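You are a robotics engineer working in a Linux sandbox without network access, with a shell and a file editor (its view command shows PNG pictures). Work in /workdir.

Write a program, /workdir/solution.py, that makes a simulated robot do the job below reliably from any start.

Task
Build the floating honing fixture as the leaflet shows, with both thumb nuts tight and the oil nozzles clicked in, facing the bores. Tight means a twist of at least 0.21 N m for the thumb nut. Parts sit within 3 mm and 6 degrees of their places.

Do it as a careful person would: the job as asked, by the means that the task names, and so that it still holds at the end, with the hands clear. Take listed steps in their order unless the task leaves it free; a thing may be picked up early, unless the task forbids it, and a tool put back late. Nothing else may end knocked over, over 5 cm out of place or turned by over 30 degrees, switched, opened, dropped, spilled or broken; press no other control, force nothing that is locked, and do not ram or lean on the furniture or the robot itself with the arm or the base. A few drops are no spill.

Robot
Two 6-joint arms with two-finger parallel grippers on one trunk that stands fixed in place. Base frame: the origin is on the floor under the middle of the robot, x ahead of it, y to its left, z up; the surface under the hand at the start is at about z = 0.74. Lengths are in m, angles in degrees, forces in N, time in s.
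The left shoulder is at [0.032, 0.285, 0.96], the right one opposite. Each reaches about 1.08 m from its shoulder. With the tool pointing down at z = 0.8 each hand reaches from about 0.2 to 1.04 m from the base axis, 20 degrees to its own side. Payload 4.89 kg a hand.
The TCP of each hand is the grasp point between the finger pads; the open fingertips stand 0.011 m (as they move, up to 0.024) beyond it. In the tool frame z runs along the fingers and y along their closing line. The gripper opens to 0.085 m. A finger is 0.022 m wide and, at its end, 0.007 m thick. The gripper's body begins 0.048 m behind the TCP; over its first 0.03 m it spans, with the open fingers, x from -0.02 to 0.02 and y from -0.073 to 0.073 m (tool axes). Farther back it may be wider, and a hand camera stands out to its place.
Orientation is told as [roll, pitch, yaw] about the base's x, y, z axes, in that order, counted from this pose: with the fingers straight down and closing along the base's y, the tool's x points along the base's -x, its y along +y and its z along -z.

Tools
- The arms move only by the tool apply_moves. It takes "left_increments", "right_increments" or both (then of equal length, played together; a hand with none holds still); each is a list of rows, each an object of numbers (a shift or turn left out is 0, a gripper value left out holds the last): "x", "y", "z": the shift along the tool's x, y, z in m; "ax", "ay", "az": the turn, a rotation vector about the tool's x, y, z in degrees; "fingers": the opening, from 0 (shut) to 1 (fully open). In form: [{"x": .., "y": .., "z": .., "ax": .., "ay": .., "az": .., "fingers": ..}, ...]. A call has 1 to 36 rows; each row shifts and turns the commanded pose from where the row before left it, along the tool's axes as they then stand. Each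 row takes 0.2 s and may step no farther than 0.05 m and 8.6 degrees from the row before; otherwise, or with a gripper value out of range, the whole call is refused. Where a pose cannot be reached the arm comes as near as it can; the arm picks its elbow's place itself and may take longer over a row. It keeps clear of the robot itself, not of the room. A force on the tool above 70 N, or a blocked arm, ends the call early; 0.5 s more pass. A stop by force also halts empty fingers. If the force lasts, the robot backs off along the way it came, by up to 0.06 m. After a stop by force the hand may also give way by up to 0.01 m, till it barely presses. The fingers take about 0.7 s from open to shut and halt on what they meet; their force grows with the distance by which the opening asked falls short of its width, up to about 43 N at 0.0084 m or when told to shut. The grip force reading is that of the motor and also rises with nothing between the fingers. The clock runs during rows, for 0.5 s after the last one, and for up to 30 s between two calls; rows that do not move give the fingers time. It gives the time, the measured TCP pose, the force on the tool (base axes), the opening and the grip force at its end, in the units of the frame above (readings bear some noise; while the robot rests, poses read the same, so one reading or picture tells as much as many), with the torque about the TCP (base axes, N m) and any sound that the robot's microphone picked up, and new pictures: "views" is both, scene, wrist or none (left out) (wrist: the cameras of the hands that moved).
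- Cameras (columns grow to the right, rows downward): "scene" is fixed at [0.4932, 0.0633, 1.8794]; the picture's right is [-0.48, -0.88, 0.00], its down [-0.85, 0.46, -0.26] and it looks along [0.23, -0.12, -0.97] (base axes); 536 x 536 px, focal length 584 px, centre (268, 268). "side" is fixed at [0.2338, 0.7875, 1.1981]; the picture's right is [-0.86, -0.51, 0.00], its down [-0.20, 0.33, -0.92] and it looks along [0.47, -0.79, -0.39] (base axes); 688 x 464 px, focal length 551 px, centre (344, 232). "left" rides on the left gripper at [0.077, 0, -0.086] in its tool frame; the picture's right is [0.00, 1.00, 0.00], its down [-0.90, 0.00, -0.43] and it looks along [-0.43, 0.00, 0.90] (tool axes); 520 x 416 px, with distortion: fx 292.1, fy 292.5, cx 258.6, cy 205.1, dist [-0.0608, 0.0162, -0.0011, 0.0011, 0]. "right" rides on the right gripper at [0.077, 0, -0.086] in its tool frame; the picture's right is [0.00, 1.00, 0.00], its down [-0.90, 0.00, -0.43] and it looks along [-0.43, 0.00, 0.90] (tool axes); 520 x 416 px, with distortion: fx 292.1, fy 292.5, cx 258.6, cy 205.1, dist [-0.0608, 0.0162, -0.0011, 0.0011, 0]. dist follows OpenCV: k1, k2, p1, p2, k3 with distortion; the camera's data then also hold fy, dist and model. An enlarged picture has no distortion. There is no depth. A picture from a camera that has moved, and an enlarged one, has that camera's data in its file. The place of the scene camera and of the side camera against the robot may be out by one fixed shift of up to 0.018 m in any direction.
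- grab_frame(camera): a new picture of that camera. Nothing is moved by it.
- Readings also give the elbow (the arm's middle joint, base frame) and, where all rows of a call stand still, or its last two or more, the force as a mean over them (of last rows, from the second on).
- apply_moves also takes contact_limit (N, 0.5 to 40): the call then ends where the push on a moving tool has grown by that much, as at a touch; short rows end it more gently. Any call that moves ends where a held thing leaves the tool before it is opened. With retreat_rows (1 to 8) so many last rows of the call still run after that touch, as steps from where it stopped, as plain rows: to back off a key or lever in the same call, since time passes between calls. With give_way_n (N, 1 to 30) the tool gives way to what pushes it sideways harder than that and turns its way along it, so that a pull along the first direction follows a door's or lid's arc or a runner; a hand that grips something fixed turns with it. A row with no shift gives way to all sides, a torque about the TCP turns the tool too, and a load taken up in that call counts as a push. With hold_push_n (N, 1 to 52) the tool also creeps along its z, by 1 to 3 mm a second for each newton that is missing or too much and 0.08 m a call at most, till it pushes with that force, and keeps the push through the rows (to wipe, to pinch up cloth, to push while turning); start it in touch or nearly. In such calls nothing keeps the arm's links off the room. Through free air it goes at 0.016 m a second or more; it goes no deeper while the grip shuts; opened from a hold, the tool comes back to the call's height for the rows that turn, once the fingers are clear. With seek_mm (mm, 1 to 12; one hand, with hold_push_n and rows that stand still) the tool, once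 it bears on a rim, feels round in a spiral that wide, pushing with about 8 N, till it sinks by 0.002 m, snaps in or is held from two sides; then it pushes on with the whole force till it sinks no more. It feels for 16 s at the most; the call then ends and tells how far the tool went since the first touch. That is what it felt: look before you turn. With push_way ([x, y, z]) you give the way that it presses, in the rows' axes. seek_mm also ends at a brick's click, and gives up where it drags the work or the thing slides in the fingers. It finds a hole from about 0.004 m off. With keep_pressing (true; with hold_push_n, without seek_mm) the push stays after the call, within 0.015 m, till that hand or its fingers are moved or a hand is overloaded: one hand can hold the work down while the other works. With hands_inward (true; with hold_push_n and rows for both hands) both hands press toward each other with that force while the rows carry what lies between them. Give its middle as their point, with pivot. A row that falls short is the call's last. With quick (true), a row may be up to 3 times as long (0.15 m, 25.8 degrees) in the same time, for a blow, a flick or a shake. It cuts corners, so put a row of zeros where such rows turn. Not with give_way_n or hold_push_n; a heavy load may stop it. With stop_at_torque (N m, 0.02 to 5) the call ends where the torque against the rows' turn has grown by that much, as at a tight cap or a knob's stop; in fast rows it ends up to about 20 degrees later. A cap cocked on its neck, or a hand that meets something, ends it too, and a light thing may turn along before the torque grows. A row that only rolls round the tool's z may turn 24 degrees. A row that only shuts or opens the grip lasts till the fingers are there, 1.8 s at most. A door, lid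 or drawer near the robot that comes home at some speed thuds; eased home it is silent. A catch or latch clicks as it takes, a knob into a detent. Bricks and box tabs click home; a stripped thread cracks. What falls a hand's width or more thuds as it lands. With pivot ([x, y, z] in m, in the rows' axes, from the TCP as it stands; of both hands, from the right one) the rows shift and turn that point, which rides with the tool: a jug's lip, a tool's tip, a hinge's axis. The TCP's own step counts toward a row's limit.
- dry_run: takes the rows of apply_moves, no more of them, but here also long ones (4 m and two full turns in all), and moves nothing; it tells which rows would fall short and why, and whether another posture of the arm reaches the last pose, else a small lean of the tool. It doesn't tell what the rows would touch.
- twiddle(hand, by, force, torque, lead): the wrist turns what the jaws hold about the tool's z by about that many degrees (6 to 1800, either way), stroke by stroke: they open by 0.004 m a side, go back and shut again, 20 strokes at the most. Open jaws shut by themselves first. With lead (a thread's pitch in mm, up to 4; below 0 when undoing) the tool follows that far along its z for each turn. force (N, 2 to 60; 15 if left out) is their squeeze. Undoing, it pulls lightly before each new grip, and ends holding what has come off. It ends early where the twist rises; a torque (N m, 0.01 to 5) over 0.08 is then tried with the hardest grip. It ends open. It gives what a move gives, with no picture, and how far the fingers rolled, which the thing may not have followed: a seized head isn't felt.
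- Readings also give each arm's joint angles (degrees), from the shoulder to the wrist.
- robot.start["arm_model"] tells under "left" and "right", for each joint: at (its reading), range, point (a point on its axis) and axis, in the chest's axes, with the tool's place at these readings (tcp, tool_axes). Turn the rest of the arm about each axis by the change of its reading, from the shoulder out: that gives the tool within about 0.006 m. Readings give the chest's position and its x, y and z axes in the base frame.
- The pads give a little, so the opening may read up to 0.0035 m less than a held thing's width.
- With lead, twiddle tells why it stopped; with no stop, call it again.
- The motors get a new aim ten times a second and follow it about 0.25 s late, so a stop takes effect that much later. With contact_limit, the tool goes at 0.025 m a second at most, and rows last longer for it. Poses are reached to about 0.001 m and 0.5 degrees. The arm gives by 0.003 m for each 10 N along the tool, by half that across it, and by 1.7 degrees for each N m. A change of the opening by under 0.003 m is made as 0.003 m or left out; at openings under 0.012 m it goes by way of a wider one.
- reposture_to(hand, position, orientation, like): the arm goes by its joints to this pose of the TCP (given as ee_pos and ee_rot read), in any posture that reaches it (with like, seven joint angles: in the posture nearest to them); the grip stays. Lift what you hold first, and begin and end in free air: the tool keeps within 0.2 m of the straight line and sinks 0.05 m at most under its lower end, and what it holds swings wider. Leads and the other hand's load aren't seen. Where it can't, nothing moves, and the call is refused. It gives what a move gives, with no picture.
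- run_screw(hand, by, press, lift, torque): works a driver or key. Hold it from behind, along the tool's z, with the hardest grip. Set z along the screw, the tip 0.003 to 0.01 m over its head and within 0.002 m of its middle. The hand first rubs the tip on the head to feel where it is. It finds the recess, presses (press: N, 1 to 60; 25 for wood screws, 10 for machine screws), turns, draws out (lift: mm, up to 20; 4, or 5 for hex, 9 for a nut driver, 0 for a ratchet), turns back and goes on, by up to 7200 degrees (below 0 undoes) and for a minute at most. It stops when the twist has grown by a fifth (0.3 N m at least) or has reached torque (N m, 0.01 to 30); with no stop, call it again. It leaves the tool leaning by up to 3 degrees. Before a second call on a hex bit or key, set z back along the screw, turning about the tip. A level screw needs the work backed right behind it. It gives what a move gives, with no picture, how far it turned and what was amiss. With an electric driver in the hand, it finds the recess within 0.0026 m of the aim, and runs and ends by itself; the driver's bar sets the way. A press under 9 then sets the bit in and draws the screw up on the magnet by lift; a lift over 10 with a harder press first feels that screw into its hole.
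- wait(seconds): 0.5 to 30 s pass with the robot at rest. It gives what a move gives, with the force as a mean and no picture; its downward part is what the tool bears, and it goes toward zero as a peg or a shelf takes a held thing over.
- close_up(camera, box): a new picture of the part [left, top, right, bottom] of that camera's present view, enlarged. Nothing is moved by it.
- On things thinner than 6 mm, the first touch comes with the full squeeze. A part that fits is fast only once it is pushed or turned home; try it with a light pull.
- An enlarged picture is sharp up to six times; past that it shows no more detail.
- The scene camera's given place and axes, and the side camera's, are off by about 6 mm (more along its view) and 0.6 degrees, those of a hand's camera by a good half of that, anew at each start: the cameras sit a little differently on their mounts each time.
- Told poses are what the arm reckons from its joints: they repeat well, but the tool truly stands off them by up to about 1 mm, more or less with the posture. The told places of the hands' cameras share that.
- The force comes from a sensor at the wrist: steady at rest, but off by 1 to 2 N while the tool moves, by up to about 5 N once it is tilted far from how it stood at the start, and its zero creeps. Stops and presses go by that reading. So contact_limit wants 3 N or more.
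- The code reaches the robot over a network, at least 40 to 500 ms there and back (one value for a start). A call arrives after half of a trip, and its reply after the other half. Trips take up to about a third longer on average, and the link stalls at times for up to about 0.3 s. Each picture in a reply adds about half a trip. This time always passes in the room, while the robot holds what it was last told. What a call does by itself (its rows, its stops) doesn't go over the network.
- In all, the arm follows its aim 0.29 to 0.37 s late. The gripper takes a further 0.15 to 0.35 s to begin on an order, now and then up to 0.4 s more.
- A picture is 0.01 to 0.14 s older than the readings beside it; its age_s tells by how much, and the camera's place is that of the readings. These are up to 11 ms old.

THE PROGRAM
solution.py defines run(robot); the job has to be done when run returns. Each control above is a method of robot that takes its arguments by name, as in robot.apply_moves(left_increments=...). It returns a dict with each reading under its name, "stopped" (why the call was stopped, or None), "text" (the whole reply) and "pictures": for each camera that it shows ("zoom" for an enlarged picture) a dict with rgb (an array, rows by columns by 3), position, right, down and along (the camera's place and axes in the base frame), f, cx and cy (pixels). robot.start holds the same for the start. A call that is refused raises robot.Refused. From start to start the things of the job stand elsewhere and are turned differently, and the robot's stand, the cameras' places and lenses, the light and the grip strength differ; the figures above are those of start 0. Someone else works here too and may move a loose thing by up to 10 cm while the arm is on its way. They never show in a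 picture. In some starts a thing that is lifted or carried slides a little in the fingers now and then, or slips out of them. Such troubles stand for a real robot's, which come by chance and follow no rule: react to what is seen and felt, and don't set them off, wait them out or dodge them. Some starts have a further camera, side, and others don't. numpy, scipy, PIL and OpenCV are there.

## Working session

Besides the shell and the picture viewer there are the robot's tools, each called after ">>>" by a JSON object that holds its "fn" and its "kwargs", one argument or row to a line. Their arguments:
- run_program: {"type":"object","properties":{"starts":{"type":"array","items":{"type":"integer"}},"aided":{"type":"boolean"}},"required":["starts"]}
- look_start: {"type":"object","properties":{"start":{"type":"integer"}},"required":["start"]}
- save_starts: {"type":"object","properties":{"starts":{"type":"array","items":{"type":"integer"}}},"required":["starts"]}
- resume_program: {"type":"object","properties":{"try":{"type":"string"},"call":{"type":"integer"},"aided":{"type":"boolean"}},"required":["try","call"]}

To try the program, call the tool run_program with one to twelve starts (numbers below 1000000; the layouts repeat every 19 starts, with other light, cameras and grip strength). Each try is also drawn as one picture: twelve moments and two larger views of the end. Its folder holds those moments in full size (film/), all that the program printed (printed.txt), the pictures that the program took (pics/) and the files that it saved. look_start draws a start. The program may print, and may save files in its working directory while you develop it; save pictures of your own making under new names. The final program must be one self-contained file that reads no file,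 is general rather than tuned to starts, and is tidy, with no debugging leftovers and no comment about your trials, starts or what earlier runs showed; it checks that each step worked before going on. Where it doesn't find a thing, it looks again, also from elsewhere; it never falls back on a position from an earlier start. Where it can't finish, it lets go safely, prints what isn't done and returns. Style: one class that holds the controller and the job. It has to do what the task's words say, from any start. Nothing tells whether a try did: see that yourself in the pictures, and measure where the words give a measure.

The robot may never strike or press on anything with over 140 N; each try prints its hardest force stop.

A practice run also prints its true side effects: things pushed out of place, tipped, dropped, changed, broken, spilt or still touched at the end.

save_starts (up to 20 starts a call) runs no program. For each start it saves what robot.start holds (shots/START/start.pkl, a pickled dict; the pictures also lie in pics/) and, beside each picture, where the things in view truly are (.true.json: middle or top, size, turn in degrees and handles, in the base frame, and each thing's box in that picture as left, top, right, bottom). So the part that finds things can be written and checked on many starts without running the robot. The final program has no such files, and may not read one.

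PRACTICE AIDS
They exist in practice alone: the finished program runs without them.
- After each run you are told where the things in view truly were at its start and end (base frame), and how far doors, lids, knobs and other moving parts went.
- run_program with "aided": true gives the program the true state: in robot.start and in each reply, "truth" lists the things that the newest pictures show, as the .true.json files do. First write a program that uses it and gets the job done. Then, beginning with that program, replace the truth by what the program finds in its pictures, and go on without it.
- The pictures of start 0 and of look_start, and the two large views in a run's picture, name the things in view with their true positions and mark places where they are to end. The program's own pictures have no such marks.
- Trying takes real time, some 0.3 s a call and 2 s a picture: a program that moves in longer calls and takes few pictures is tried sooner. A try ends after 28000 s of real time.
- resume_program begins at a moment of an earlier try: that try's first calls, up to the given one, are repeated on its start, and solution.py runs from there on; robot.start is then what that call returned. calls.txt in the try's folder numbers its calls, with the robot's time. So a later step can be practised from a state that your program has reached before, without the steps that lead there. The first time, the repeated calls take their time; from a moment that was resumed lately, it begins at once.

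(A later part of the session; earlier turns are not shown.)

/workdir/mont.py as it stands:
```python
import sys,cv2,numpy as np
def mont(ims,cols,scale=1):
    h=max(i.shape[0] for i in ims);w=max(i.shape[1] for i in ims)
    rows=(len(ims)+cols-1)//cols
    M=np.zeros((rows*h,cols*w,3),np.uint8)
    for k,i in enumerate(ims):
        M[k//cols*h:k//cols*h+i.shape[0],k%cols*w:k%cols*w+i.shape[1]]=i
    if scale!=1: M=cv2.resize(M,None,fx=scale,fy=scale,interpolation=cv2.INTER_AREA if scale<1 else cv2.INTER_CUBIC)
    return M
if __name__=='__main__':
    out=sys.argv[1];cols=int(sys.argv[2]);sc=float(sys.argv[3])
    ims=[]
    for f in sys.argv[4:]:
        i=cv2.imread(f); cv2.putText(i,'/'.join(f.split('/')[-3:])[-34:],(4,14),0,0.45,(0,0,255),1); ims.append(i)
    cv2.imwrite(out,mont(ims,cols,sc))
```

View /workdir/v/a.png

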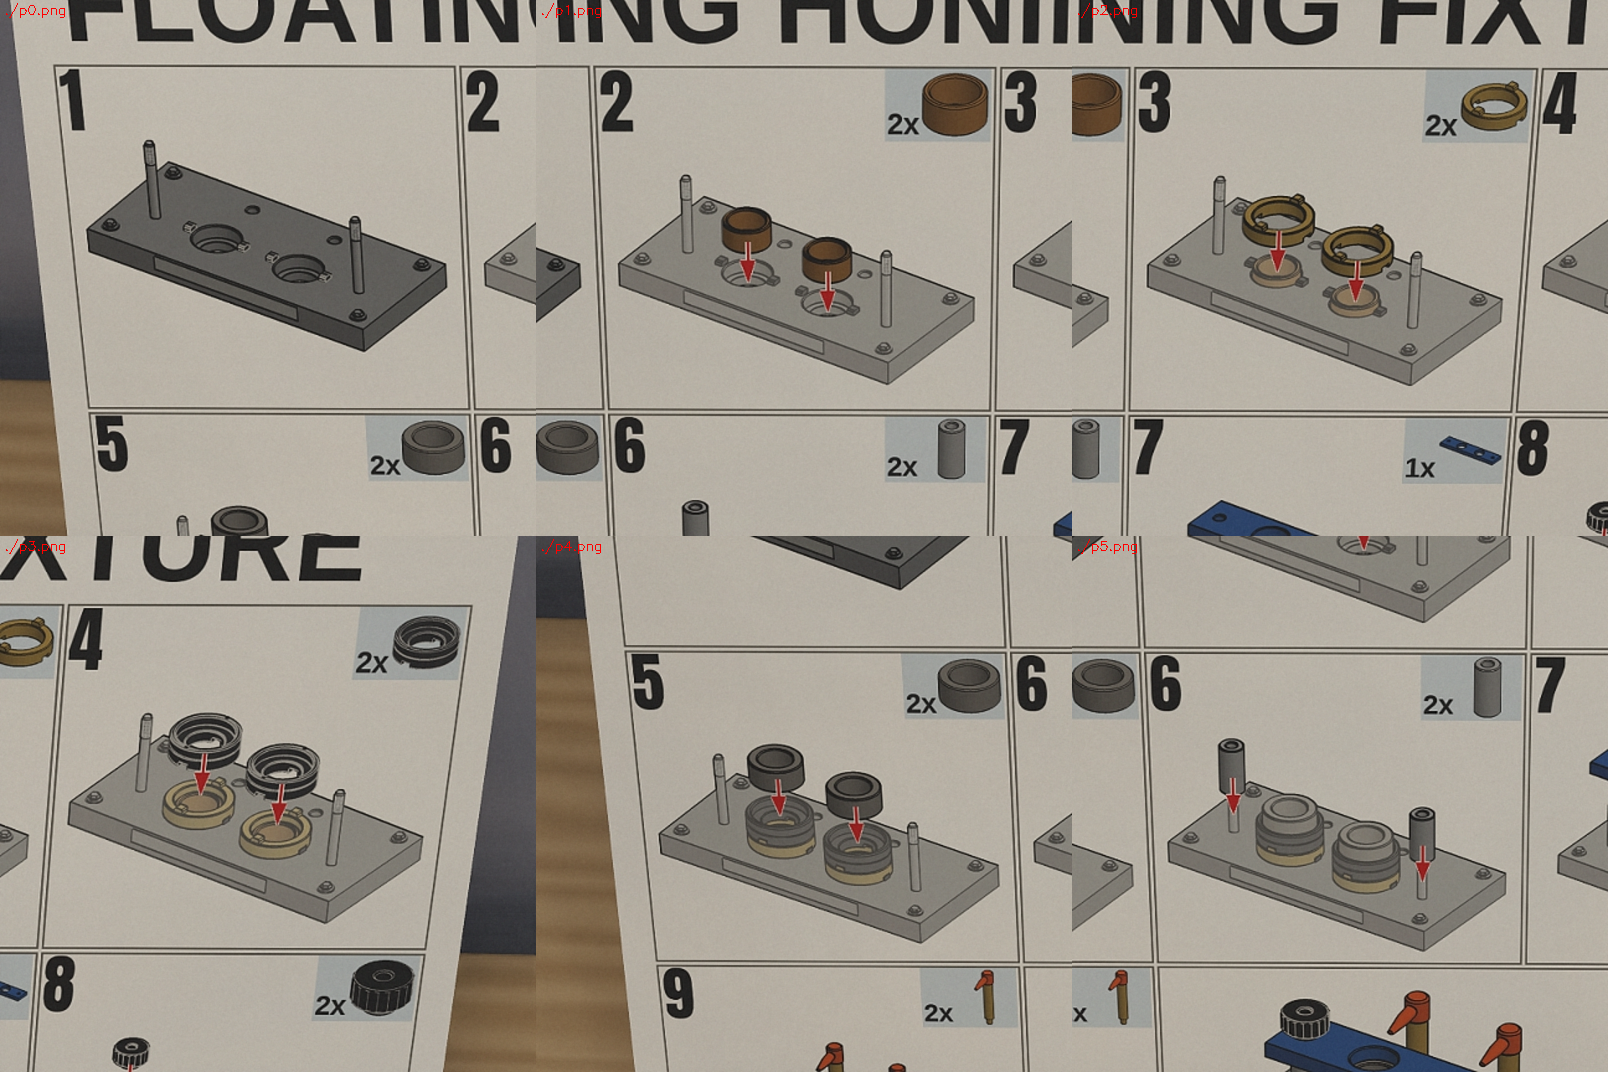

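View /workdir/v/b.png

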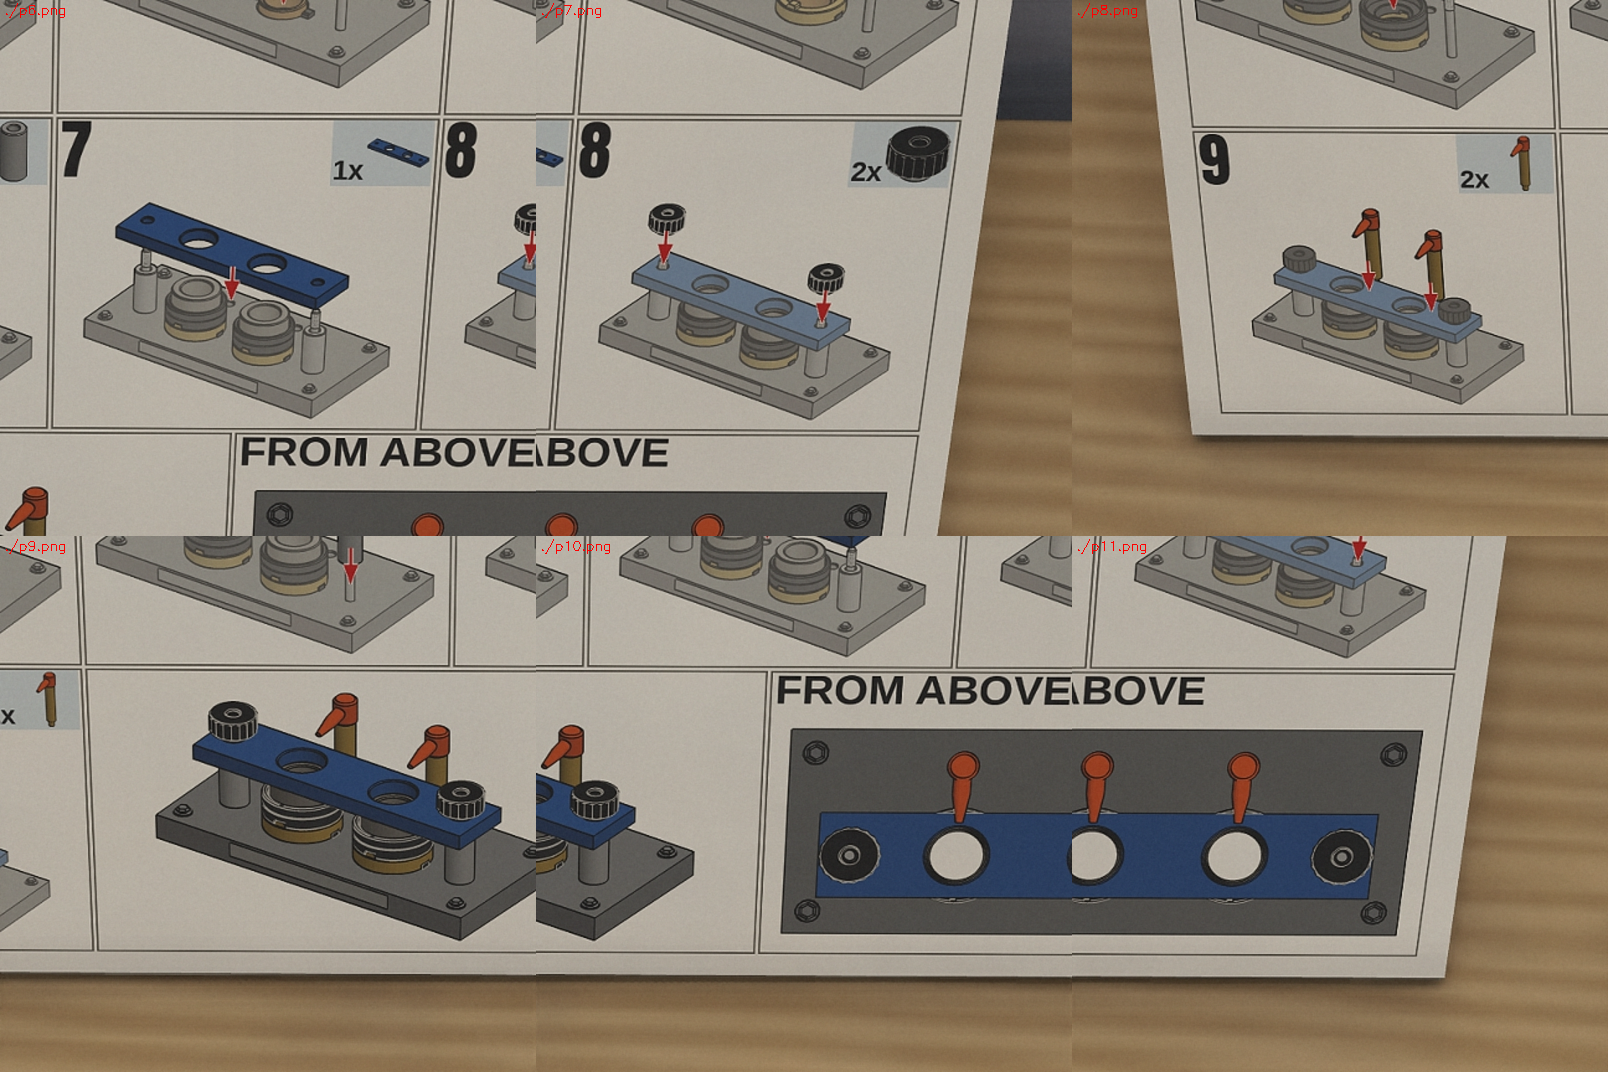

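View /workdir/v/c.png

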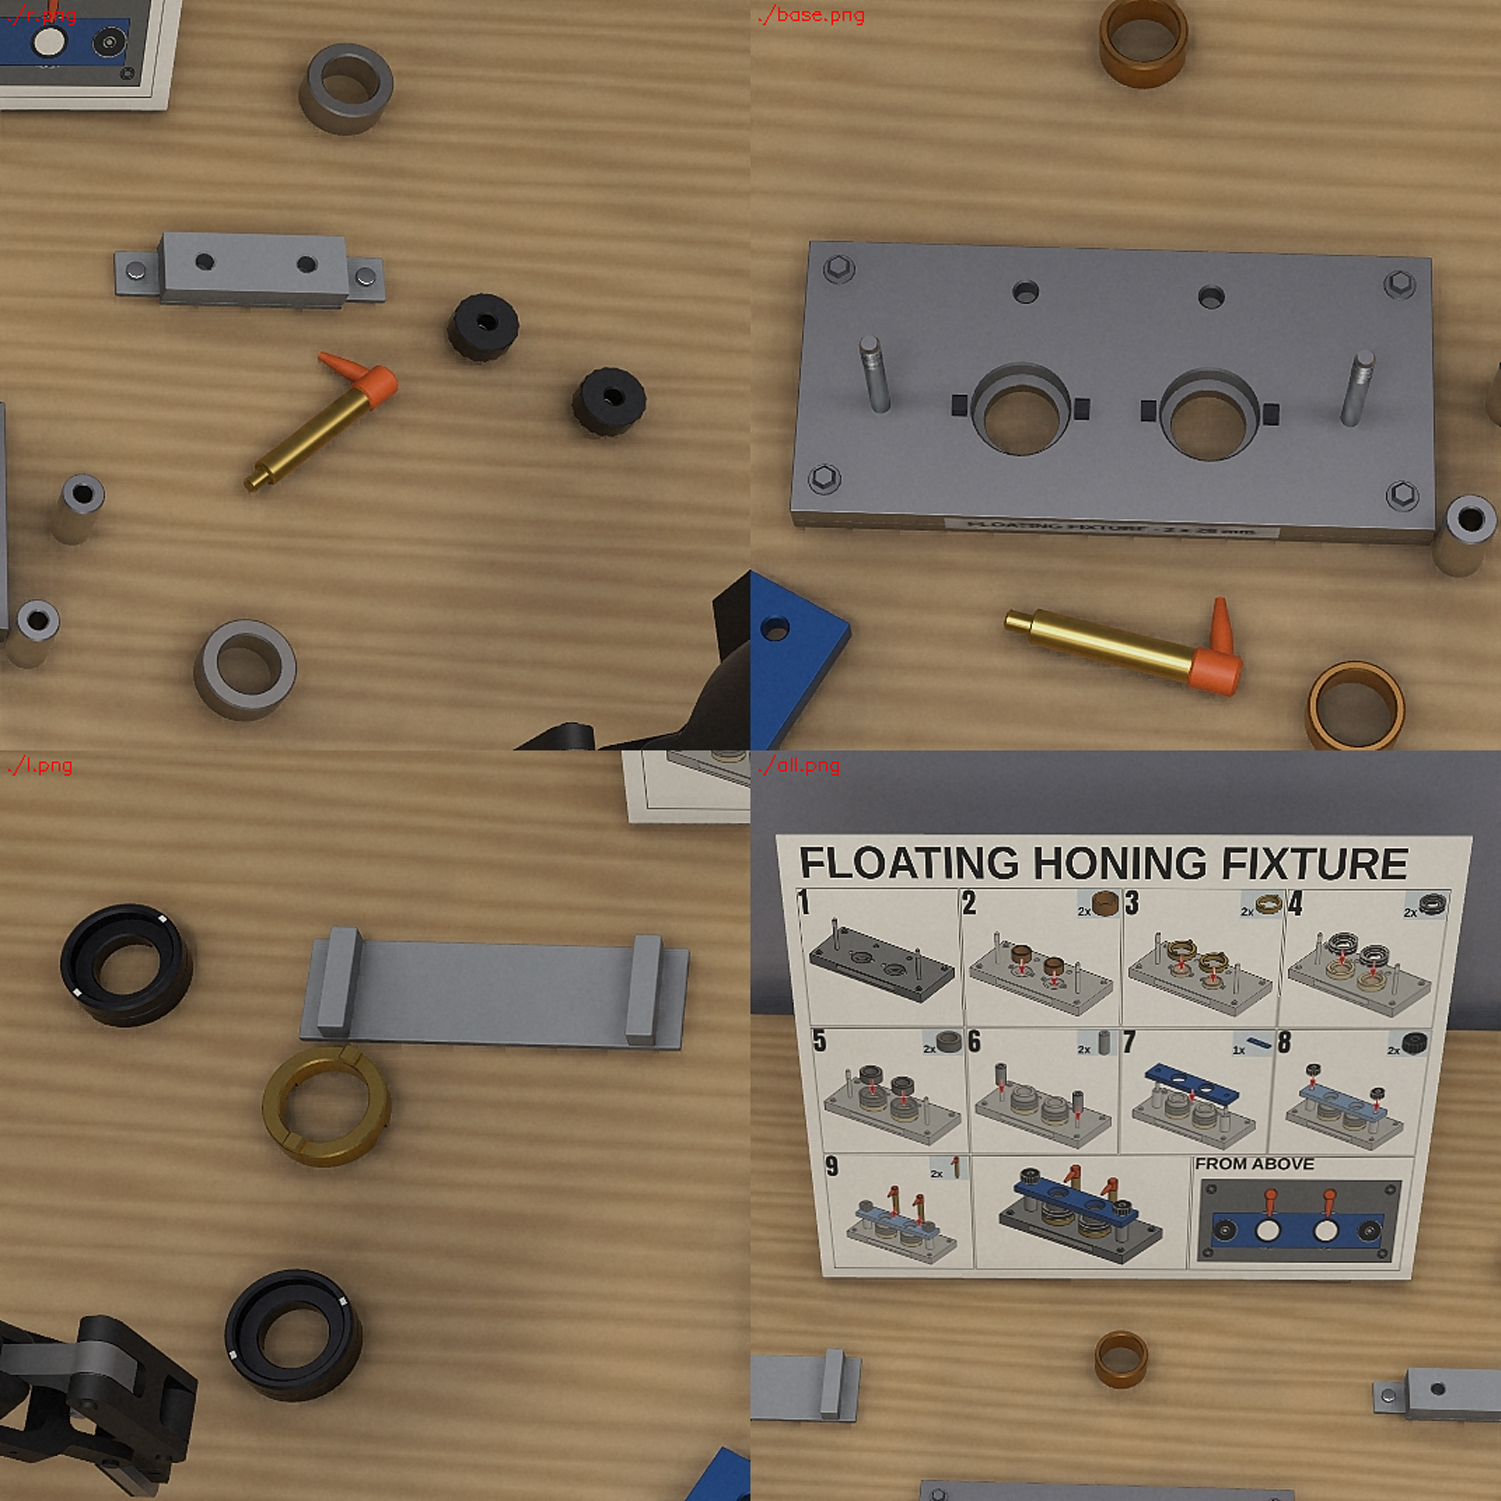

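```bash
cd /workdir; python3 - <<'E'
import json,glob,pickle
for s in range(19):
    T={}
    for f in glob.glob(f'shots/{s}/pics/*.true.json'):
        for t in json.load(open(f))['things']:
            T[(t['name'],tuple(t['centre']))]=t
    st=pickle.load(open(f'shots/{s}/start.pkl','rb'))
    print('---',s,len(T),list(st['pictures']),st['left_ee_pos'],st['left_ee_rot'],st['right_ee_pos'],st['right_ee_rot'],st['chest position'], st['pictures']['scene']['position'],st['pictures']['scene']['f'],st['pictures']['left']['f'])
    print('  '+' | '.join(f"{k[0].split()[-1][:4] if 'spacer' not in k[0] else 'spac'} {t['centre'][0]:.2f},{t['centre'][1]:.2f}"+(f" z{t['centre'][2]} y{t['yaw']:.0f} t{t['tilt']}" if t['tilt'] or 'bridge' in k[0] else '') for k,t in sorted(T.items())))
    print('  ',{(k[0],tuple(t['size'])) for k,t in T.items()} if s<3 else '', {t['foot_top_z'][0] for t in T.values()})
E
```

```text
--- 0 15 ['scene', 'right', 'left', 'side'] [0.5792, 0.1752, 1.1045] [0.0, 0.0, 0.0] [0.4939, -0.265, 1.0972] [0.0, 0.0, 0.1] [0.0, -0.0001, 0.9601] [0.4932 0.0633 1.8794] 583.5 292.1
  nest 0.63,0.39 | nest 0.95,-0.03 | brid 0.89,0.30 z0.756 y176 t19 | ring 0.66,0.12 | ring 0.87,0.22 | slee 0.85,0.10 | slee 1.06,0.23 | nozz 0.70,-0.30 z0.745 y70 t89 | nozz 0.96,-0.20 z0.745 y71 t89 | bush 0.69,-0.11 | bush 0.91,-0.12 | spac 0.62,-0.23 | spac 0.66,-0.42 | nut 0.84,-0.21 | nut 0.88,-0.36
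   {('bronze guide sleeve', (0.037, 0.037, 0.019)), ('oil nozzle', (0.016, 0.039, 0.092)), ('blue clamp bridge', (0.216, 0.048, 0.012)), ('black nest', (0.054, 0.054, 0.018)), ('raw bushing', (0.044, 0.044, 0.02)), ('brass float ring', (0.054, 0.054, 0.016)), ('spacer sleeve', (0.02, 0.02, 0.043)), ('thumb nut', (0.032, 0.032, 0.02))} {0.74, 0.733}
--- 1 15 ['scene', 'right', 'left', 'side'] [0.5382, 0.1587, 1.0782] [0.0, 0.0, 0.0] [0.5617, -0.3393, 1.0591] [0.0, 0.0, 0.0] [0.0001, -0.0, 0.9599] [ 0.5244 -0.2746  1.8345] 516.9 292.1
  nest 0.69,0.36 | nest 0.84,0.37 | brid 0.95,0.35 z0.756 y-73 t5 | ring 0.65,0.16 | ring 0.90,0.14 | slee 0.70,0.05 | slee 0.71,-0.03 | nozz 0.84,-0.28 z0.745 y77 t89 | nozz 0.92,0.00 z0.745 y116 t89 | bush 0.79,-0.20 | bush 0.94,-0.10 | spac 0.82,-0.49 | spac 1.01,-0.16 | nut 0.64,-0.30 | nut 0.74,-0.45
   {('bronze guide sleeve', (0.037, 0.037, 0.019)), ('oil nozzle', (0.016, 0.039, 0.092)), ('blue clamp bridge', (0.216, 0.048, 0.012)), ('black nest', (0.054, 0.054, 0.018)), ('raw bushing', (0.044, 0.044, 0.02)), ('brass float ring', (0.054, 0.054, 0.016)), ('spacer sleeve', (0.02, 0.02, 0.043)), ('thumb nut', (0.032, 0.032, 0.02))} {0.74, 0.733}
--- 2 15 ['scene', 'right', 'left', 'side'] [0.5989, 0.2924, 1.1025] [0.0, 0.0, 0.0] [0.6382, -0.2326, 1.0484] [0.0, 0.0, 0.0] [-0.0001, 0.0, 0.9598] [ 0.8635 -0.015   1.8434] 400.9 292.1
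  nest 0.54,0.33 | nest 0.86,0.40 | brid 0.77,0.41 z0.755 y-106 t5 | ring 0.81,0.48 | ring 1.07,0.37 | slee 0.70,0.09 | slee 0.95,0.17 | nozz 0.64,-0.20 z0.745 y-83 t89 | nozz 0.75,-0.13 z0.745 y146 t89 | bush 0.71,0.19 | bush 0.88,0.29 | spac 0.74,0.03 | spac 0.92,-0.34 | nut 0.72,-0.26 | nut 0.85,-0.13
   {('bronze guide sleeve', (0.037, 0.037, 0.019)), ('oil nozzle', (0.016, 0.039, 0.092)), ('blue clamp bridge', (0.216, 0.048, 0.012)), ('black nest', (0.054, 0.054, 0.018)), ('raw bushing', (0.044, 0.044, 0.02)), ('brass float ring', (0.054, 0.054, 0.016)), ('spacer sleeve', (0.02, 0.02, 0.043)), ('thumb nut', (0.032, 0.032, 0.02))} {0.74, 0.733}
--- 3 15 ['scene', 'right', 'left', 'side'] [0.5833, 0.2855, 1.0369] [0.0, 0.0, 0.1] [0.6533, -0.3402, 1.0558] [0.0, 0.0, 0.1] [-0.0001, -0.0, 0.9599] [0.5614 0.0825 1.8169] 476.6 292.1
  nest 0.57,0.17 | nest 1.10,0.37 | brid 0.95,0.04 z0.746 y88 t0 | ring 0.74,0.27 | ring 0.86,0.47 | slee 0.66,0.14 | slee 0.72,0.46 | nozz 0.65,-0.20 z0.745 y-111 t89 | nozz 0.83,-0.19 z0.745 y101 t89 | bush 0.82,-0.06 | bush 1.02,-0.23 | spac 0.71,-0.04 | spac 0.76,-0.29 | nut 0.63,-0.01 | nut 0.74,0.05
    {0.74, 0.733}
--- 4 15 ['scene', 'right', 'left', 'side'] [0.4683, 0.3078, 1.1044] [-0.1, -0.1, 0.0] [0.6769, -0.2395, 1.0285] [0.0, 0.0, 0.0] [0.0002, -0.0001, 0.9599] [0.4334 0.1372 2.189 ] 600.4 292.1
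  nest 0.76,0.38 | nest 0.92,0.21 | brid 0.87,0.35 z0.746 y87 t0 | ring 0.73,0.21 | ring 1.05,0.34 | slee 0.56,0.27 | slee 0.91,0.13 | nozz 0.85,0.15 z0.765 y118 t89 | nozz 0.97,-0.24 z0.749 y-20 t94 | bush 0.64,0.10 | bush 0.97,0.06 | spac 0.67,-0.29 | spac 0.78,-0.21 | nut 0.72,0.04 | nut 0.77,-0.29
    {0.74, 0.751, 0.733}
--- 5 15 ['scene', 'right', 'left', 'side'] [0.5184, 0.2125, 1.0878] [0.0, 0.0, 0.0] [0.5183, -0.2139, 1.0981] [0.0, 0.0, 0.0] [-0.0001, 0.0, 0.96] [0.7854 0.0271 1.8946] 485.1 292.1
  nest 0.62,0.32 | nest 0.94,0.16 | brid 0.93,0.39 z0.757 y30 t9 | ring 0.80,0.54 | ring 1.12,0.38 | slee 0.86,0.24 | slee 0.92,0.03 | nozz 0.64,0.13 z0.745 y24 t89 | nozz 0.82,-0.38 z0.745 y112 t89 | bush 0.72,0.16 | bush 0.95,-0.31 | spac 0.61,-0.02 | spac 0.81,-0.24 | nut 0.83,-0.32 | nut 0.88,-0.07
    {0.74, 0.733}
--- 6 15 ['scene', 'right', 'left', 'side'] [0.5782, 0.1432, 1.0272] [0.0, 0.0, 0.0] [0.5239, -0.2873, 1.0496] [0.0, -0.1, 0.0] [-0.0002, 0.0001, 0.9601] [ 0.5971 -0.243   1.8608] 486.6 292.1
  nest 0.86,0.37 | nest 0.88,0.48 | brid 0.78,0.21 z0.762 y-148 t0 | ring 0.69,0.13 | ring 0.83,0.25 | slee 0.77,-0.05 | slee 0.97,-0.06 | nozz 0.86,-0.35 z0.745 y0 t89 | nozz 0.93,-0.14 z0.745 y79 t89 | bush 0.65,-0.26 | bush 0.74,-0.26 | spac 0.96,-0.43 | spac 0.97,0.10 | nut 0.67,-0.13 | nut 0.85,-0.25
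    {0.74, 0.756, 0.733}
--- 7 15 ['scene', 'right', 'left', 'side'] [0.6525, 0.4155, 1.0525] [-0.1, 0.1, 0.0] [0.6697, -0.1737, 1.0272] [0.0, 0.1, 0.0] [0.0001, -0.0002, 0.9601] [ 0.5065 -0.0589  1.8754] 494.9 292.1
  nest 0.63,0.31 | nest 0.90,0.51 | brid 0.92,0.40 z0.757 y13 t14 | ring 0.62,0.17 | ring 0.74,0.38 | slee 0.78,0.55 | slee 0.85,0.28 | nozz 0.75,-0.33 z0.745 y-141 t89 | nozz 1.01,-0.30 z0.745 y-125 t89 | bush 0.72,0.03 | bush 0.91,0.12 | spac 0.95,0.01 | spac 1.02,0.09 | nut 0.80,-0.14 | nut 0.89,-0.16
    {0.74, 0.733}
--- 8 15 ['scene', 'right', 'left', 'side'] [0.6149, 0.1697, 1.03] [0.0, 0.0, 0.0] [0.584, -0.2904, 1.0718] [0.0, 0.0, 0.0] [-0.0001, -0.0002, 0.9599] [ 0.5495 -0.0951  1.9027] 463.1 292.1
  nest 0.69,0.02 | nest 0.94,0.42 | brid 0.76,0.28 z0.746 y28 t0 | ring 0.73,0.16 | ring 0.78,0.46 | slee 0.74,-0.13 | slee 0.93,0.13 | nozz 0.62,-0.16 z0.745 y36 t89 | nozz 0.85,-0.32 z0.745 y106 t89 | bush 0.92,0.05 | bush 1.03,-0.30 | spac 0.73,-0.46 | spac 0.86,-0.16 | nut 0.76,-0.27 | nut 0.76,-0.35
    {0.74, 0.733}
--- 9 15 ['scene', 'right', 'left', 'side'] [0.6237, 0.2106, 1.0261] [0.0, 0.0, 0.0] [0.5488, -0.3041, 1.049] [0.1, 0.1, 0.0] [-0.0001, -0.0001, 0.9599] [0.4497 0.2305 2.2059] 690.3 292.1
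  nest 0.71,0.38 | nest 0.86,0.29 | brid 0.81,0.27 z0.746 y114 t0 | ring 0.69,0.47 | ring 0.95,0.08 | slee 0.57,0.15 | slee 0.94,-0.10 | nozz 0.88,-0.22 z0.745 y148 t89 | nozz 1.02,-0.26 z0.745 y48 t89 | bush 0.66,-0.18 | bush 0.68,0.03 | spac 0.61,-0.29 | spac 0.71,-0.45 | nut 0.80,-0.20 | nut 0.91,-0.35
    {0.74, 0.733}
--- 10 15 ['scene', 'right', 'left', 'side'] [0.6543, 0.3303, 1.0126] [0.0, 0.0, 0.0] [0.5975, -0.2956, 1.063] [0.0, 0.0, 0.0] [-0.0001, 0.0001, 0.96] [ 0.4224 -0.0038  1.7835] 553.7 292.1
  nest 0.79,0.33 | nest 0.96,0.42 | brid 0.64,0.17 z0.759 y-28 t7 | ring 0.62,0.19 | ring 0.90,0.33 | slee 0.69,-0.09 | slee 0.98,-0.01 | nozz 0.73,-0.01 z0.745 y-9 t89 | nozz 0.88,-0.27 z0.745 y44 t89 | bush 0.75,-0.23 | bush 1.06,-0.30 | spac 0.76,-0.14 | spac 0.82,-0.16 | nut 0.89,-0.42 | nut 0.93,-0.36
    {0.74, 0.733}
--- 11 15 ['scene', 'right', 'left', 'side'] [0.5339, 0.1701, 1.0418] [-0.1, -0.1, -0.1] [0.5606, -0.2694, 1.0815] [0.0, -0.1, 0.0] [0.0002, 0.0, 0.96] [ 0.5819 -0.0301  1.9078] 500.0 292.1
  nest 0.71,0.38 | nest 0.87,0.44 | brid 0.65,0.14 z0.756 y-8 t8 | ring 0.62,0.12 | ring 0.81,0.23 | slee 0.84,0.30 | slee 0.91,0.12 | nozz 0.80,-0.24 z0.745 y-43 t89 | nozz 0.91,-0.10 z0.745 y-4 t89 | bush 0.63,-0.37 | bush 0.69,-0.04 | spac 0.74,-0.36 | spac 1.01,-0.15 | nut 0.89,-0.47 | nut 0.99,-0.09
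    {0.74, 0.733}
--- 12 15 ['scene', 'right', 'left', 'side'] [0.6421, 0.2644, 1.0628] [0.1, 0.0, 0.0] [0.6157, -0.225, 1.102] [0.1, -0.1, 0.0] [-0.0, 0.0001, 0.9599] [ 0.6427 -0.1086  1.7861] 509.3 292.1
  nest 0.64,0.10 | nest 0.70,0.38 | brid 0.99,0.43 z0.756 y-156 t10 | ring 0.73,0.12 | ring 0.92,0.05 | slee 0.80,0.42 | slee 0.82,0.29 | nozz 0.72,0.04 z0.745 y172 t89 | nozz 0.99,-0.04 z0.745 y121 t89 | bush 0.63,-0.05 | bush 0.91,-0.07 | spac 0.74,-0.20 | spac 0.88,-0.29 | nut 0.73,-0.09 | nut 1.05,-0.24
    {0.74, 0.733}
--- 13 15 ['scene', 'right', 'left', 'side'] [0.5471, 0.1242, 1.0527] [0.0, -0.1, 0.1] [0.5714, -0.3143, 1.0295] [0.0, 0.0, 0.0] [-0.0001, 0.0, 0.9598] [ 0.8597 -0.0616  1.8974] 498.2 292.1
  nest 0.63,0.28 | nest 0.77,0.10 | brid 0.97,0.12 z0.762 y-90 t0 | ring 0.83,0.41 | ring 0.93,0.00 | slee 0.72,-0.10 | slee 0.97,-0.12 | nozz 0.63,-0.21 z0.745 y-104 t89 | nozz 0.95,-0.23 z0.745 y14 t89 | bush 0.71,-0.40 | bush 0.87,-0.47 | spac 0.84,-0.53 | spac 0.89,-0.21 | nut 0.79,-0.55 | nut 0.81,-0.34
    {0.74, 0.756, 0.733}
--- 14 15 ['scene', 'right', 'left', 'side'] [0.6185, 0.277, 1.0593] [-0.1, -0.1, 0.0] [0.5337, -0.1719, 1.0186] [0.0, -0.1, 0.1] [0.0001, 0.0, 0.96] [ 0.5708 -0.0726  1.9292] 466.6 292.1
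  nest 0.69,0.12 | nest 1.01,0.23 | brid 0.91,0.41 z0.746 y-13 t0 | ring 0.66,0.33 | ring 0.92,0.13 | slee 0.69,0.48 | slee 0.91,0.06 | nozz 0.71,-0.09 z0.745 y156 t89 | nozz 0.95,-0.45 z0.745 y-100 t89 | bush 0.71,0.01 | bush 0.98,0.04 | spac 0.82,-0.16 | spac 0.88,-0.22 | nut 0.70,-0.25 | nut 0.99,-0.11
    {0.74, 0.733}
--- 15 15 ['scene', 'right', 'left', 'side'] [0.6288, 0.2792, 1.104] [0.0, 0.0, 0.0] [0.5654, -0.254, 1.0233] [0.0, 0.0, 0.0] [-0.0001, 0.0, 0.9599] [ 0.5296 -0.242   1.8421] 559.5 292.1
  nest 0.67,0.04 | nest 0.70,0.35 | brid 0.78,0.41 z0.752 y-102 t15 | ring 0.81,0.29 | ring 0.92,-0.01 | slee 0.75,0.17 | slee 0.75,0.48 | nozz 0.74,0.01 z0.754 y164 t71 | nozz 0.85,-0.43 z0.745 y84 t89 | bush 0.76,-0.22 | bush 0.86,-0.17 | spac 0.71,-0.30 | spac 0.78,-0.29 | nut 0.68,-0.04 | nut 0.71,-0.11
    {0.74, 0.724, 0.733}
--- 16 15 ['scene', 'right', 'left', 'side'] [0.5402, 0.1486, 1.0216] [0.0, 0.0, 0.0] [0.5535, -0.2943, 1.0566] [0.0, 0.0, 0.0] [0.0, -0.0002, 0.9601] [0.5431 0.0721 1.8931] 476.7 292.1
  nest 0.60,0.23 | nest 1.01,0.39 | brid 0.90,0.20 z0.746 y102 t0 | ring 0.80,0.21 | ring 0.90,0.43 | slee 0.57,0.32 | slee 0.69,0.07 | nozz 0.94,-0.10 z0.745 y16 t89 | nozz 0.98,-0.31 z0.745 y128 t89 | bush 0.75,-0.18 | bush 0.82,-0.31 | spac 0.89,-0.45 | spac 1.00,-0.36 | nut 0.71,-0.37 | nut 0.86,-0.15
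    {0.74, 0.733}
--- 17 15 ['scene', 'right', 'left', 'side'] [0.6127, 0.2361, 1.0535] [0.0, 0.0, 0.0] [0.6877, -0.391, 1.0759] [0.0, 0.0, 0.0] [-0.0001, 0.0001, 0.9602] [0.9166 0.0801 1.8678] 452.6 292.1
  nest 0.86,0.37 | nest 0.92,0.17 | brid 1.10,0.22 z0.746 y-61 t0 | ring 0.70,0.08 | ring 0.86,0.07 | slee 0.94,0.29 | slee 1.06,0.34 | nozz 0.66,-0.30 z0.745 y10 t89 | nozz 0.69,-0.10 z0.745 y130 t89 | bush 0.75,-0.01 | bush 0.97,-0.10 | spac 0.84,-0.36 | spac 0.93,-0.52 | nut 0.76,-0.27 | nut 0.86,-0.45
    {0.74, 0.733}
--- 18 15 ['scene', 'right', 'left', 'side'] [0.5707, 0.1659, 1.0159] [0.0, 0.0, 0.1] [0.5506, -0.3231, 1.0712] [0.0, 0.0, 0.1] [0.0001, 0.0, 0.96] [ 0.5386 -0.2106  1.8643] 501.9 292.1
  nest 0.66,0.34 | nest 0.90,0.37 | brid 0.91,0.14 z0.762 y-32 t0 | ring 0.90,0.15 | ring 0.98,-0.06 | slee 0.69,0.19 | slee 0.74,0.02 | nozz 0.68,-0.22 z0.745 y81 t89 | nozz 0.94,-0.44 z0.745 y117 t89 | bush 0.89,-0.35 | bush 1.01,-0.33 | spac 0.77,0.09 | spac 0.90,-0.12 | nut 0.67,-0.37 | nut 0.74,-0.11
    {0.74, 0.756, 0.733}
```

>>> {"fn": "look_start", "kwargs": {
  "start": 4
}}

```text
t: 0.0
left_ee_pos: [0.4683, 0.3078, 1.1044]
left_ee_rot: [-0.1, -0.1, 0.0]
left_force: [0.0, 0.0, 0.0]
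left_torque: [0.0, 0.0, 0.0]
left_opening: 0.0852
left_gripper_force: 0.1
left_joint angles: [-3.1, -12.2, 0.0, 106.5, 94.4, 89.9, -3.1]
left_elbow: [-0.0289, 0.4079, 1.3751]
right_ee_pos: [0.6769, -0.2395, 1.0285]
right_ee_rot: [0.0, 0.0, 0.0]
right_force: [0.0, 0.0, 0.0]
right_torque: [0.0, 0.0, 0.0]
right_opening: 0.0852
right_gripper_force: 0.1
right_joint angles: [4.3, 20.2, 0.0, 82.8, 103.0, 90.0, 4.3]
right_elbow: [0.2061, -0.4019, 1.359]
chest position: [0.0002, -0.0001, 0.9599]
chest axes: [[1.0, 0.0, 0.0], [0.0, 1.0, 0.0], [0.0, 0.0, 1.0]]
pictures: runs/003_start4/pics/000_scene.png, runs/003_start4/pics/000_right.png, runs/003_start4/pics/000_left.png, runs/003_start4/pics/000_side.png
```

View /workdir/runs/003_start4/pics/000_side.png

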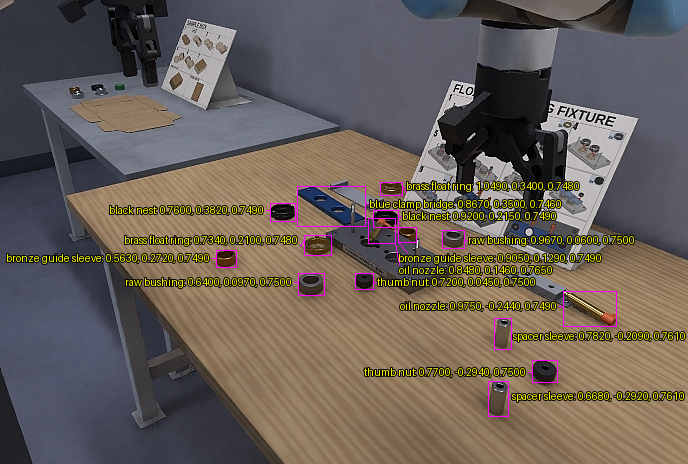

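```bash
cd /workdir; python3 mont.py v/a.png 2 1.2 shots/{1,2,3,4,15,13}/pics/000_side.png
```

```text
(no output)
```

View /workdir/v/a.png

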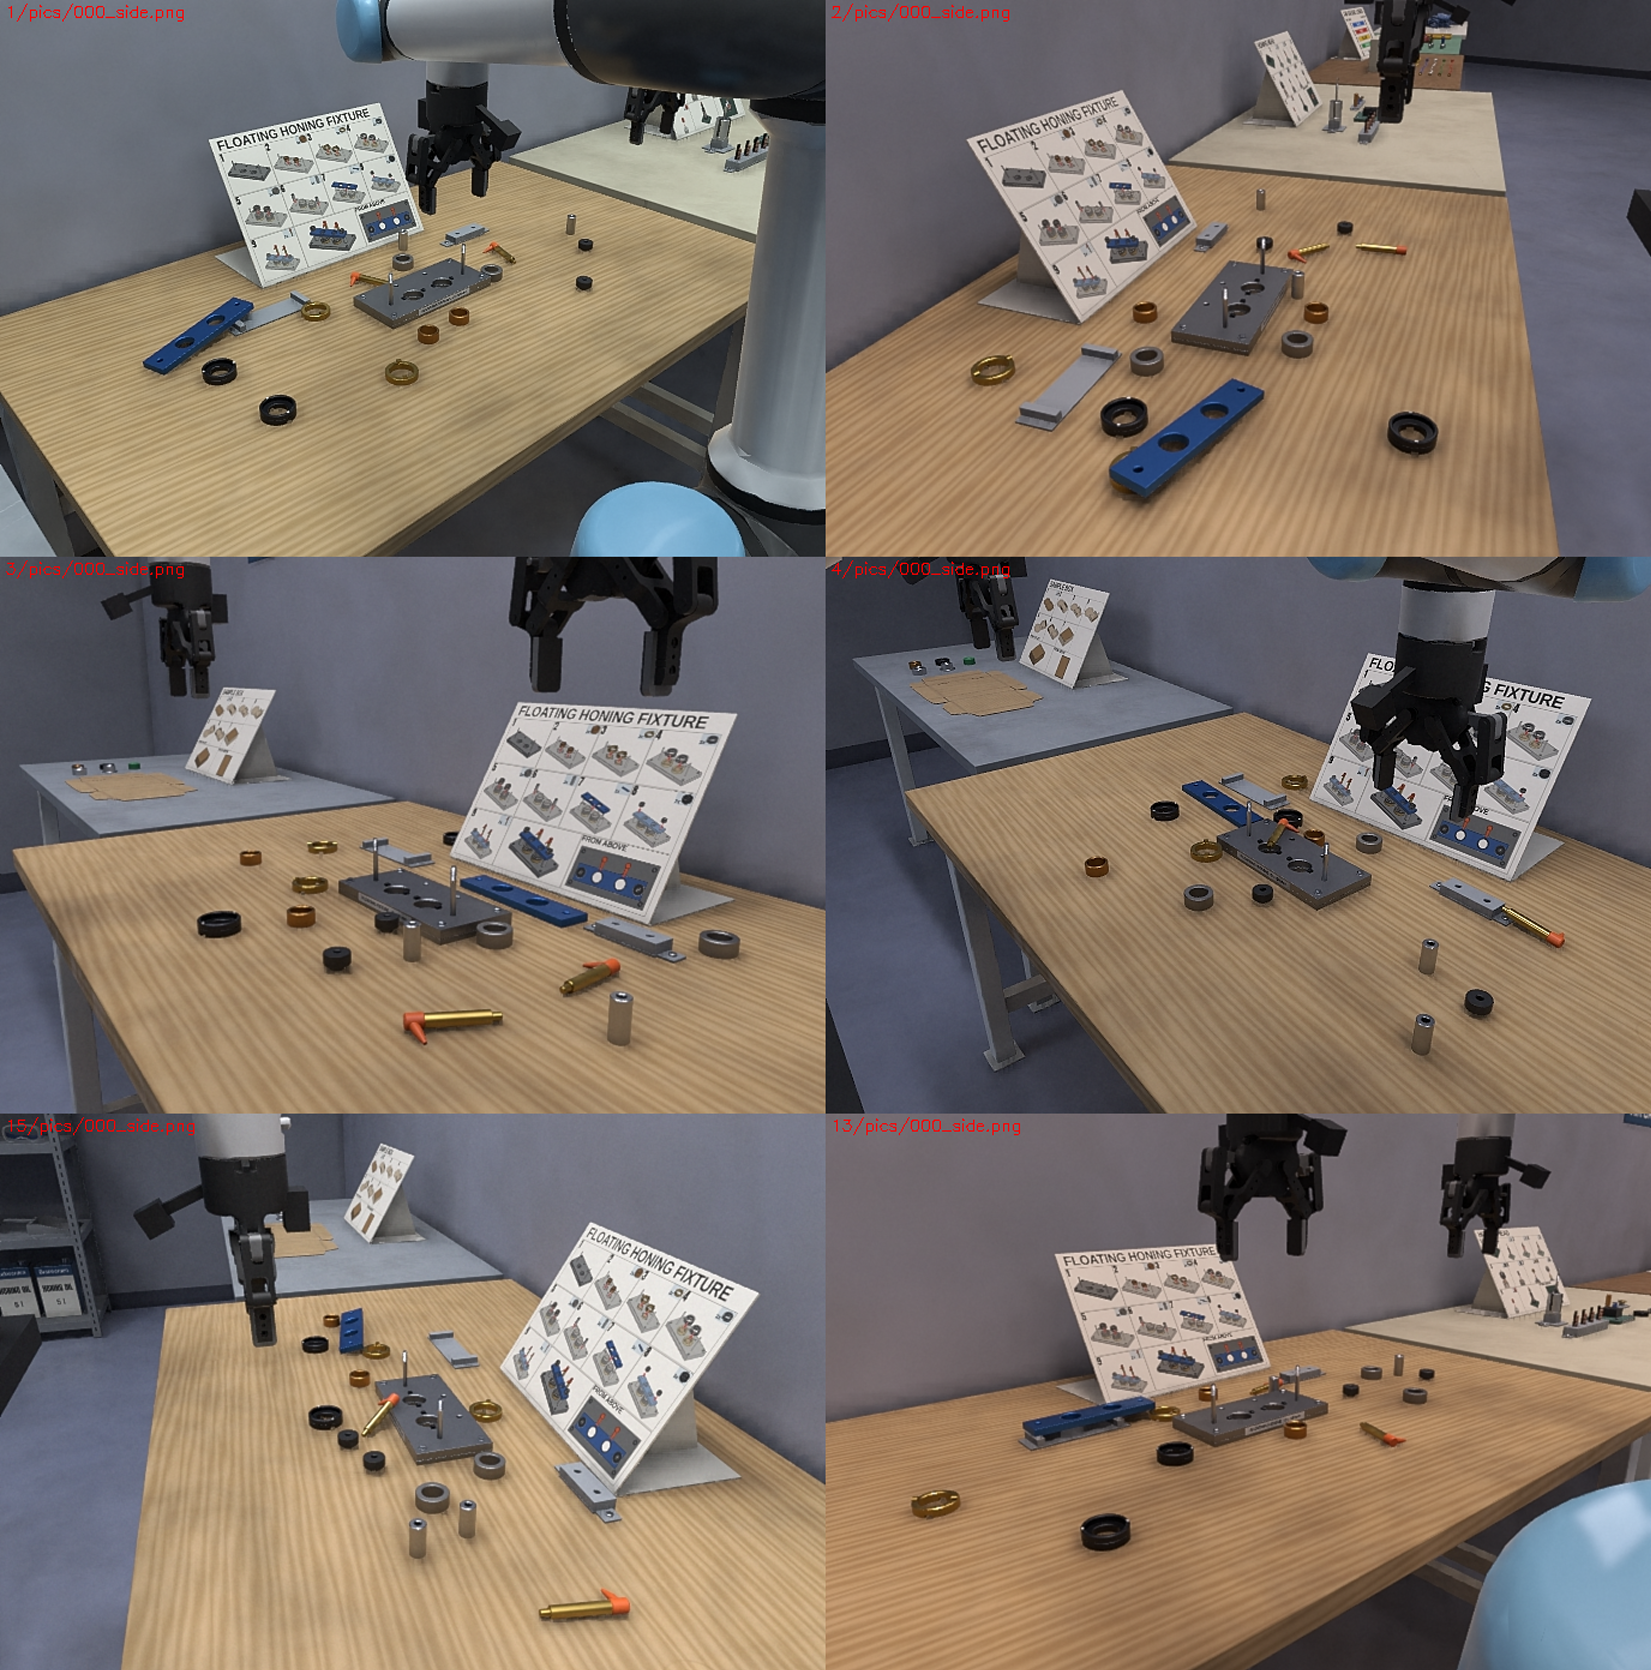

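```bash
cd /workdir; cat > devlib.py <<'E'
import numpy as np, cv2, pickle
from scipy.spatial.transform import Rotation as Rot
DOWN=np.diag([-1.,1,-1])
def rot(v): return Rot.from_rotvec(v).as_matrix()
def down(yaw,tilt=0,heading=0):
    h=np.radians(heading)
    return rot(np.radians(tilt)*np.array([np.sin(h),-np.cos(h),0]))@rot([0,0,np.radians(yaw)])@DOWN
class Dev:
    def __init__(s,robot):
        s.robot=robot; s.r=dict(robot.start); s.log=[]
    def upd(s,r):
        s.r.update(r); return r
    def pose(s,h):
        return np.array(s.r[h+'_ee_pos']), Rot.from_euler('xyz',s.r[h+'_ee_rot'],degrees=True).as_matrix()@DOWN
    def rows(s,h,p,R,step=0.04,ang=8,fingers=None):
        p0,R0=s.pose(h)
        if R is None: R=R0
        w=Rot.from_matrix(R0.T@R).as_rotvec()
        n=int(max(1,np.ceil(np.linalg.norm(p-p0)/step),np.ceil(np.degrees(np.linalg.norm(w))/ang)))
        rows=[]
        for k in range(n):
            Rk=R0@rot(w*k/n); d=Rk.T@(np.array(p)-p0)/n; a=np.degrees(w/n)
            row=dict(x=d[0],y=d[1],z=d[2],ax=a[0],ay=a[1],az=a[2])
            if fingers is not None: row['fingers']=fingers
            rows.append({k:float(v) for k,v in row.items()})
        return rows
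    def go(s,h,p,R=None,step=0.04,fingers=None,**kw):
        p=np.array(p,float)
        rows=s.rows(h,p,R,step,fingers=fingers)
        for i in range(0,len(rows),36):
            r=s.upd(s.robot.apply_moves(**{h+'_increments':rows[i:i+36]},**kw))
        q,Q=s.pose(h)
        print('go',h,np.round(p,4),'err',np.round((q-p)*1e3,1),np.round(np.degrees(Rot.from_matrix(Q@(R if R is not None else Q).T).as_rotvec()),2),'t',r['t'],'F',r[h+'_force'],'op',r[h+'_opening'],r['stopped'])
        return r
    def grip(s,h,w):
        r=s.upd(s.robot.apply_moves(**{h+'_increments':[{'fingers':w/0.0853}]})); print('grip',w,r[h+'_opening'],r[h+'_gripper_force'],r['t']); return r
    def snap(s,cam,box=None,tag=''):
        r=s.robot.close_up(camera=cam,box=[int(b) for b in box]) if box is not None else s.robot.grab_frame(camera=cam)
        p=list(r['pictures'].values())[0]
        s.log.append(dict(p,cam=cam,tag=tag,box=box,state={k:v for k,v in s.r.items() if k not in('pictures','text')}))
        return p
    def look(s,h,X,size,tag=''):
        p,R=s.pose(h)
        c=p+R@[0.077,0,-0.086]; a=np.radians(25.6)
        A=np.array([[0,1,0],[-np.cos(a),0,-np.sin(a)],[-np.sin(a),0,np.cos(a)]])@R.T
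        v=A@(np.array(X)-c); u=258.6+292.1*v[0]/v[2]; w=205.1+292.5*v[1]/v[2]; r=292*size/v[2]/2
        return s.snap(h,[max(0,u-r*1.25),max(0,w-r),min(520,u+r*1.25),min(416,w+r)],tag)
    def look_fixed(s,cam,X,size,tag=''):
        P=s.robot.start['pictures'][cam]; d=np.array(X)-P['position']; z=d@P['along']
        u=P['cx']+P['f']*(d@P['right'])/z; w=P['cy']+P['f']*(d@P['down'])/z; r=P['f']*size/z/2
        H,W=P['rgb'].shape[:2]
        return s.snap(cam,[max(0,u-r*W/H),max(0,w-r),min(W,u+r*W/H),min(H,w+r)],tag)
    def save(s):
        pickle.dump(s.log,open('log.pkl','wb'))
E
cat > solution.py <<'E'
import sys,os; sys.path.insert(0,'/workdir')
import numpy as np
from devlib import *
def run(robot):
    print(os.getcwd())
    d=Dev(robot)
    C=np.array([0.825,0.0,0.758])
    d.go('right',[0.5,-0.45,1.05],down(0))
    for yaw,dx,dz in [(0,0,0.16),(60,0,0.16),(-60,0,0.16),(120,0,0.16),(-120,0,0.16),(0,0.03,0.11)]:
        d.go('left',C+[dx,0,dz],down(yaw))
        d.snap('left',tag='base')
        d.look('left',C,0.2,'basez')
    for q in ([0,0.035,0],[0,0.092,0.06],[0.05,0.035,0]):
        d.look('left',C+q,0.07,'basedetail')
    for name,X in [('sleeve',[0.694,-0.094,0.749]),('nozzle',[0.729,-0.008,0.745]),('bridge',[0.638,0.171,0.759]),('nest',[0.788,0.326,0.749]),('ring',[0.896,0.327,0.748])]:
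        for yaw in (0,90):
            d.go('left',np.array(X)+[0,0,0.11],down(yaw))
            d.look('left',X,{'bridge':0.2,'nozzle':0.11}.get(name,0.07),name)
    d.go('left',[0.6,0.4,0.95],down(0))
    for name,X in [('bush',[0.752,-0.235,0.75]),('spacer',[0.762,-0.135,0.761]),('nut',[0.892,-0.417,0.75]),('nozzle',[0.883,-0.27,0.745])]:
        for yaw in (0,90):
            d.go('right',np.array(X)+[0,0,0.11],down(yaw))
            d.look('right',X,{'bridge':0.2,'nozzle':0.11}.get(name,0.07),name)
    d.go('right',[0.6,-0.4,0.95],down(0))
    S=robot.start['pictures']['side']; print(S['position'],S['along'])
    # gripper silhouettes
    X=np.array([0.62,0.25,1.0]); v=X-S['position']; yaw=np.degrees(np.arctan2(v[1],v[0]))
    d.go('left',X,down(yaw))
    for w in (0.085,0.05,0.02,0.0):
        d.grip('left',w); d.look_fixed('side',X+[0,0,0.06],0.2,'grip'); d.snap('left',tag='grip')
    d.go('left',X,down(yaw-np.sign(yaw)*90)); d.look_fixed('side',X+[0,0,0.09],0.3,'grip')
    for name,X in [('nut',[0.892,-0.417,0.75]),('bush',[0.752,-0.235,0.75]),('nest',[0.788,0.326,0.749]),('ring',[0.896,0.327,0.748]),('stud',C+[0,-0.092,0.03])]:
        d.look_fixed('side',X,0.1,'side'+name)
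    d.save()
E
```

```text
(no output)
```

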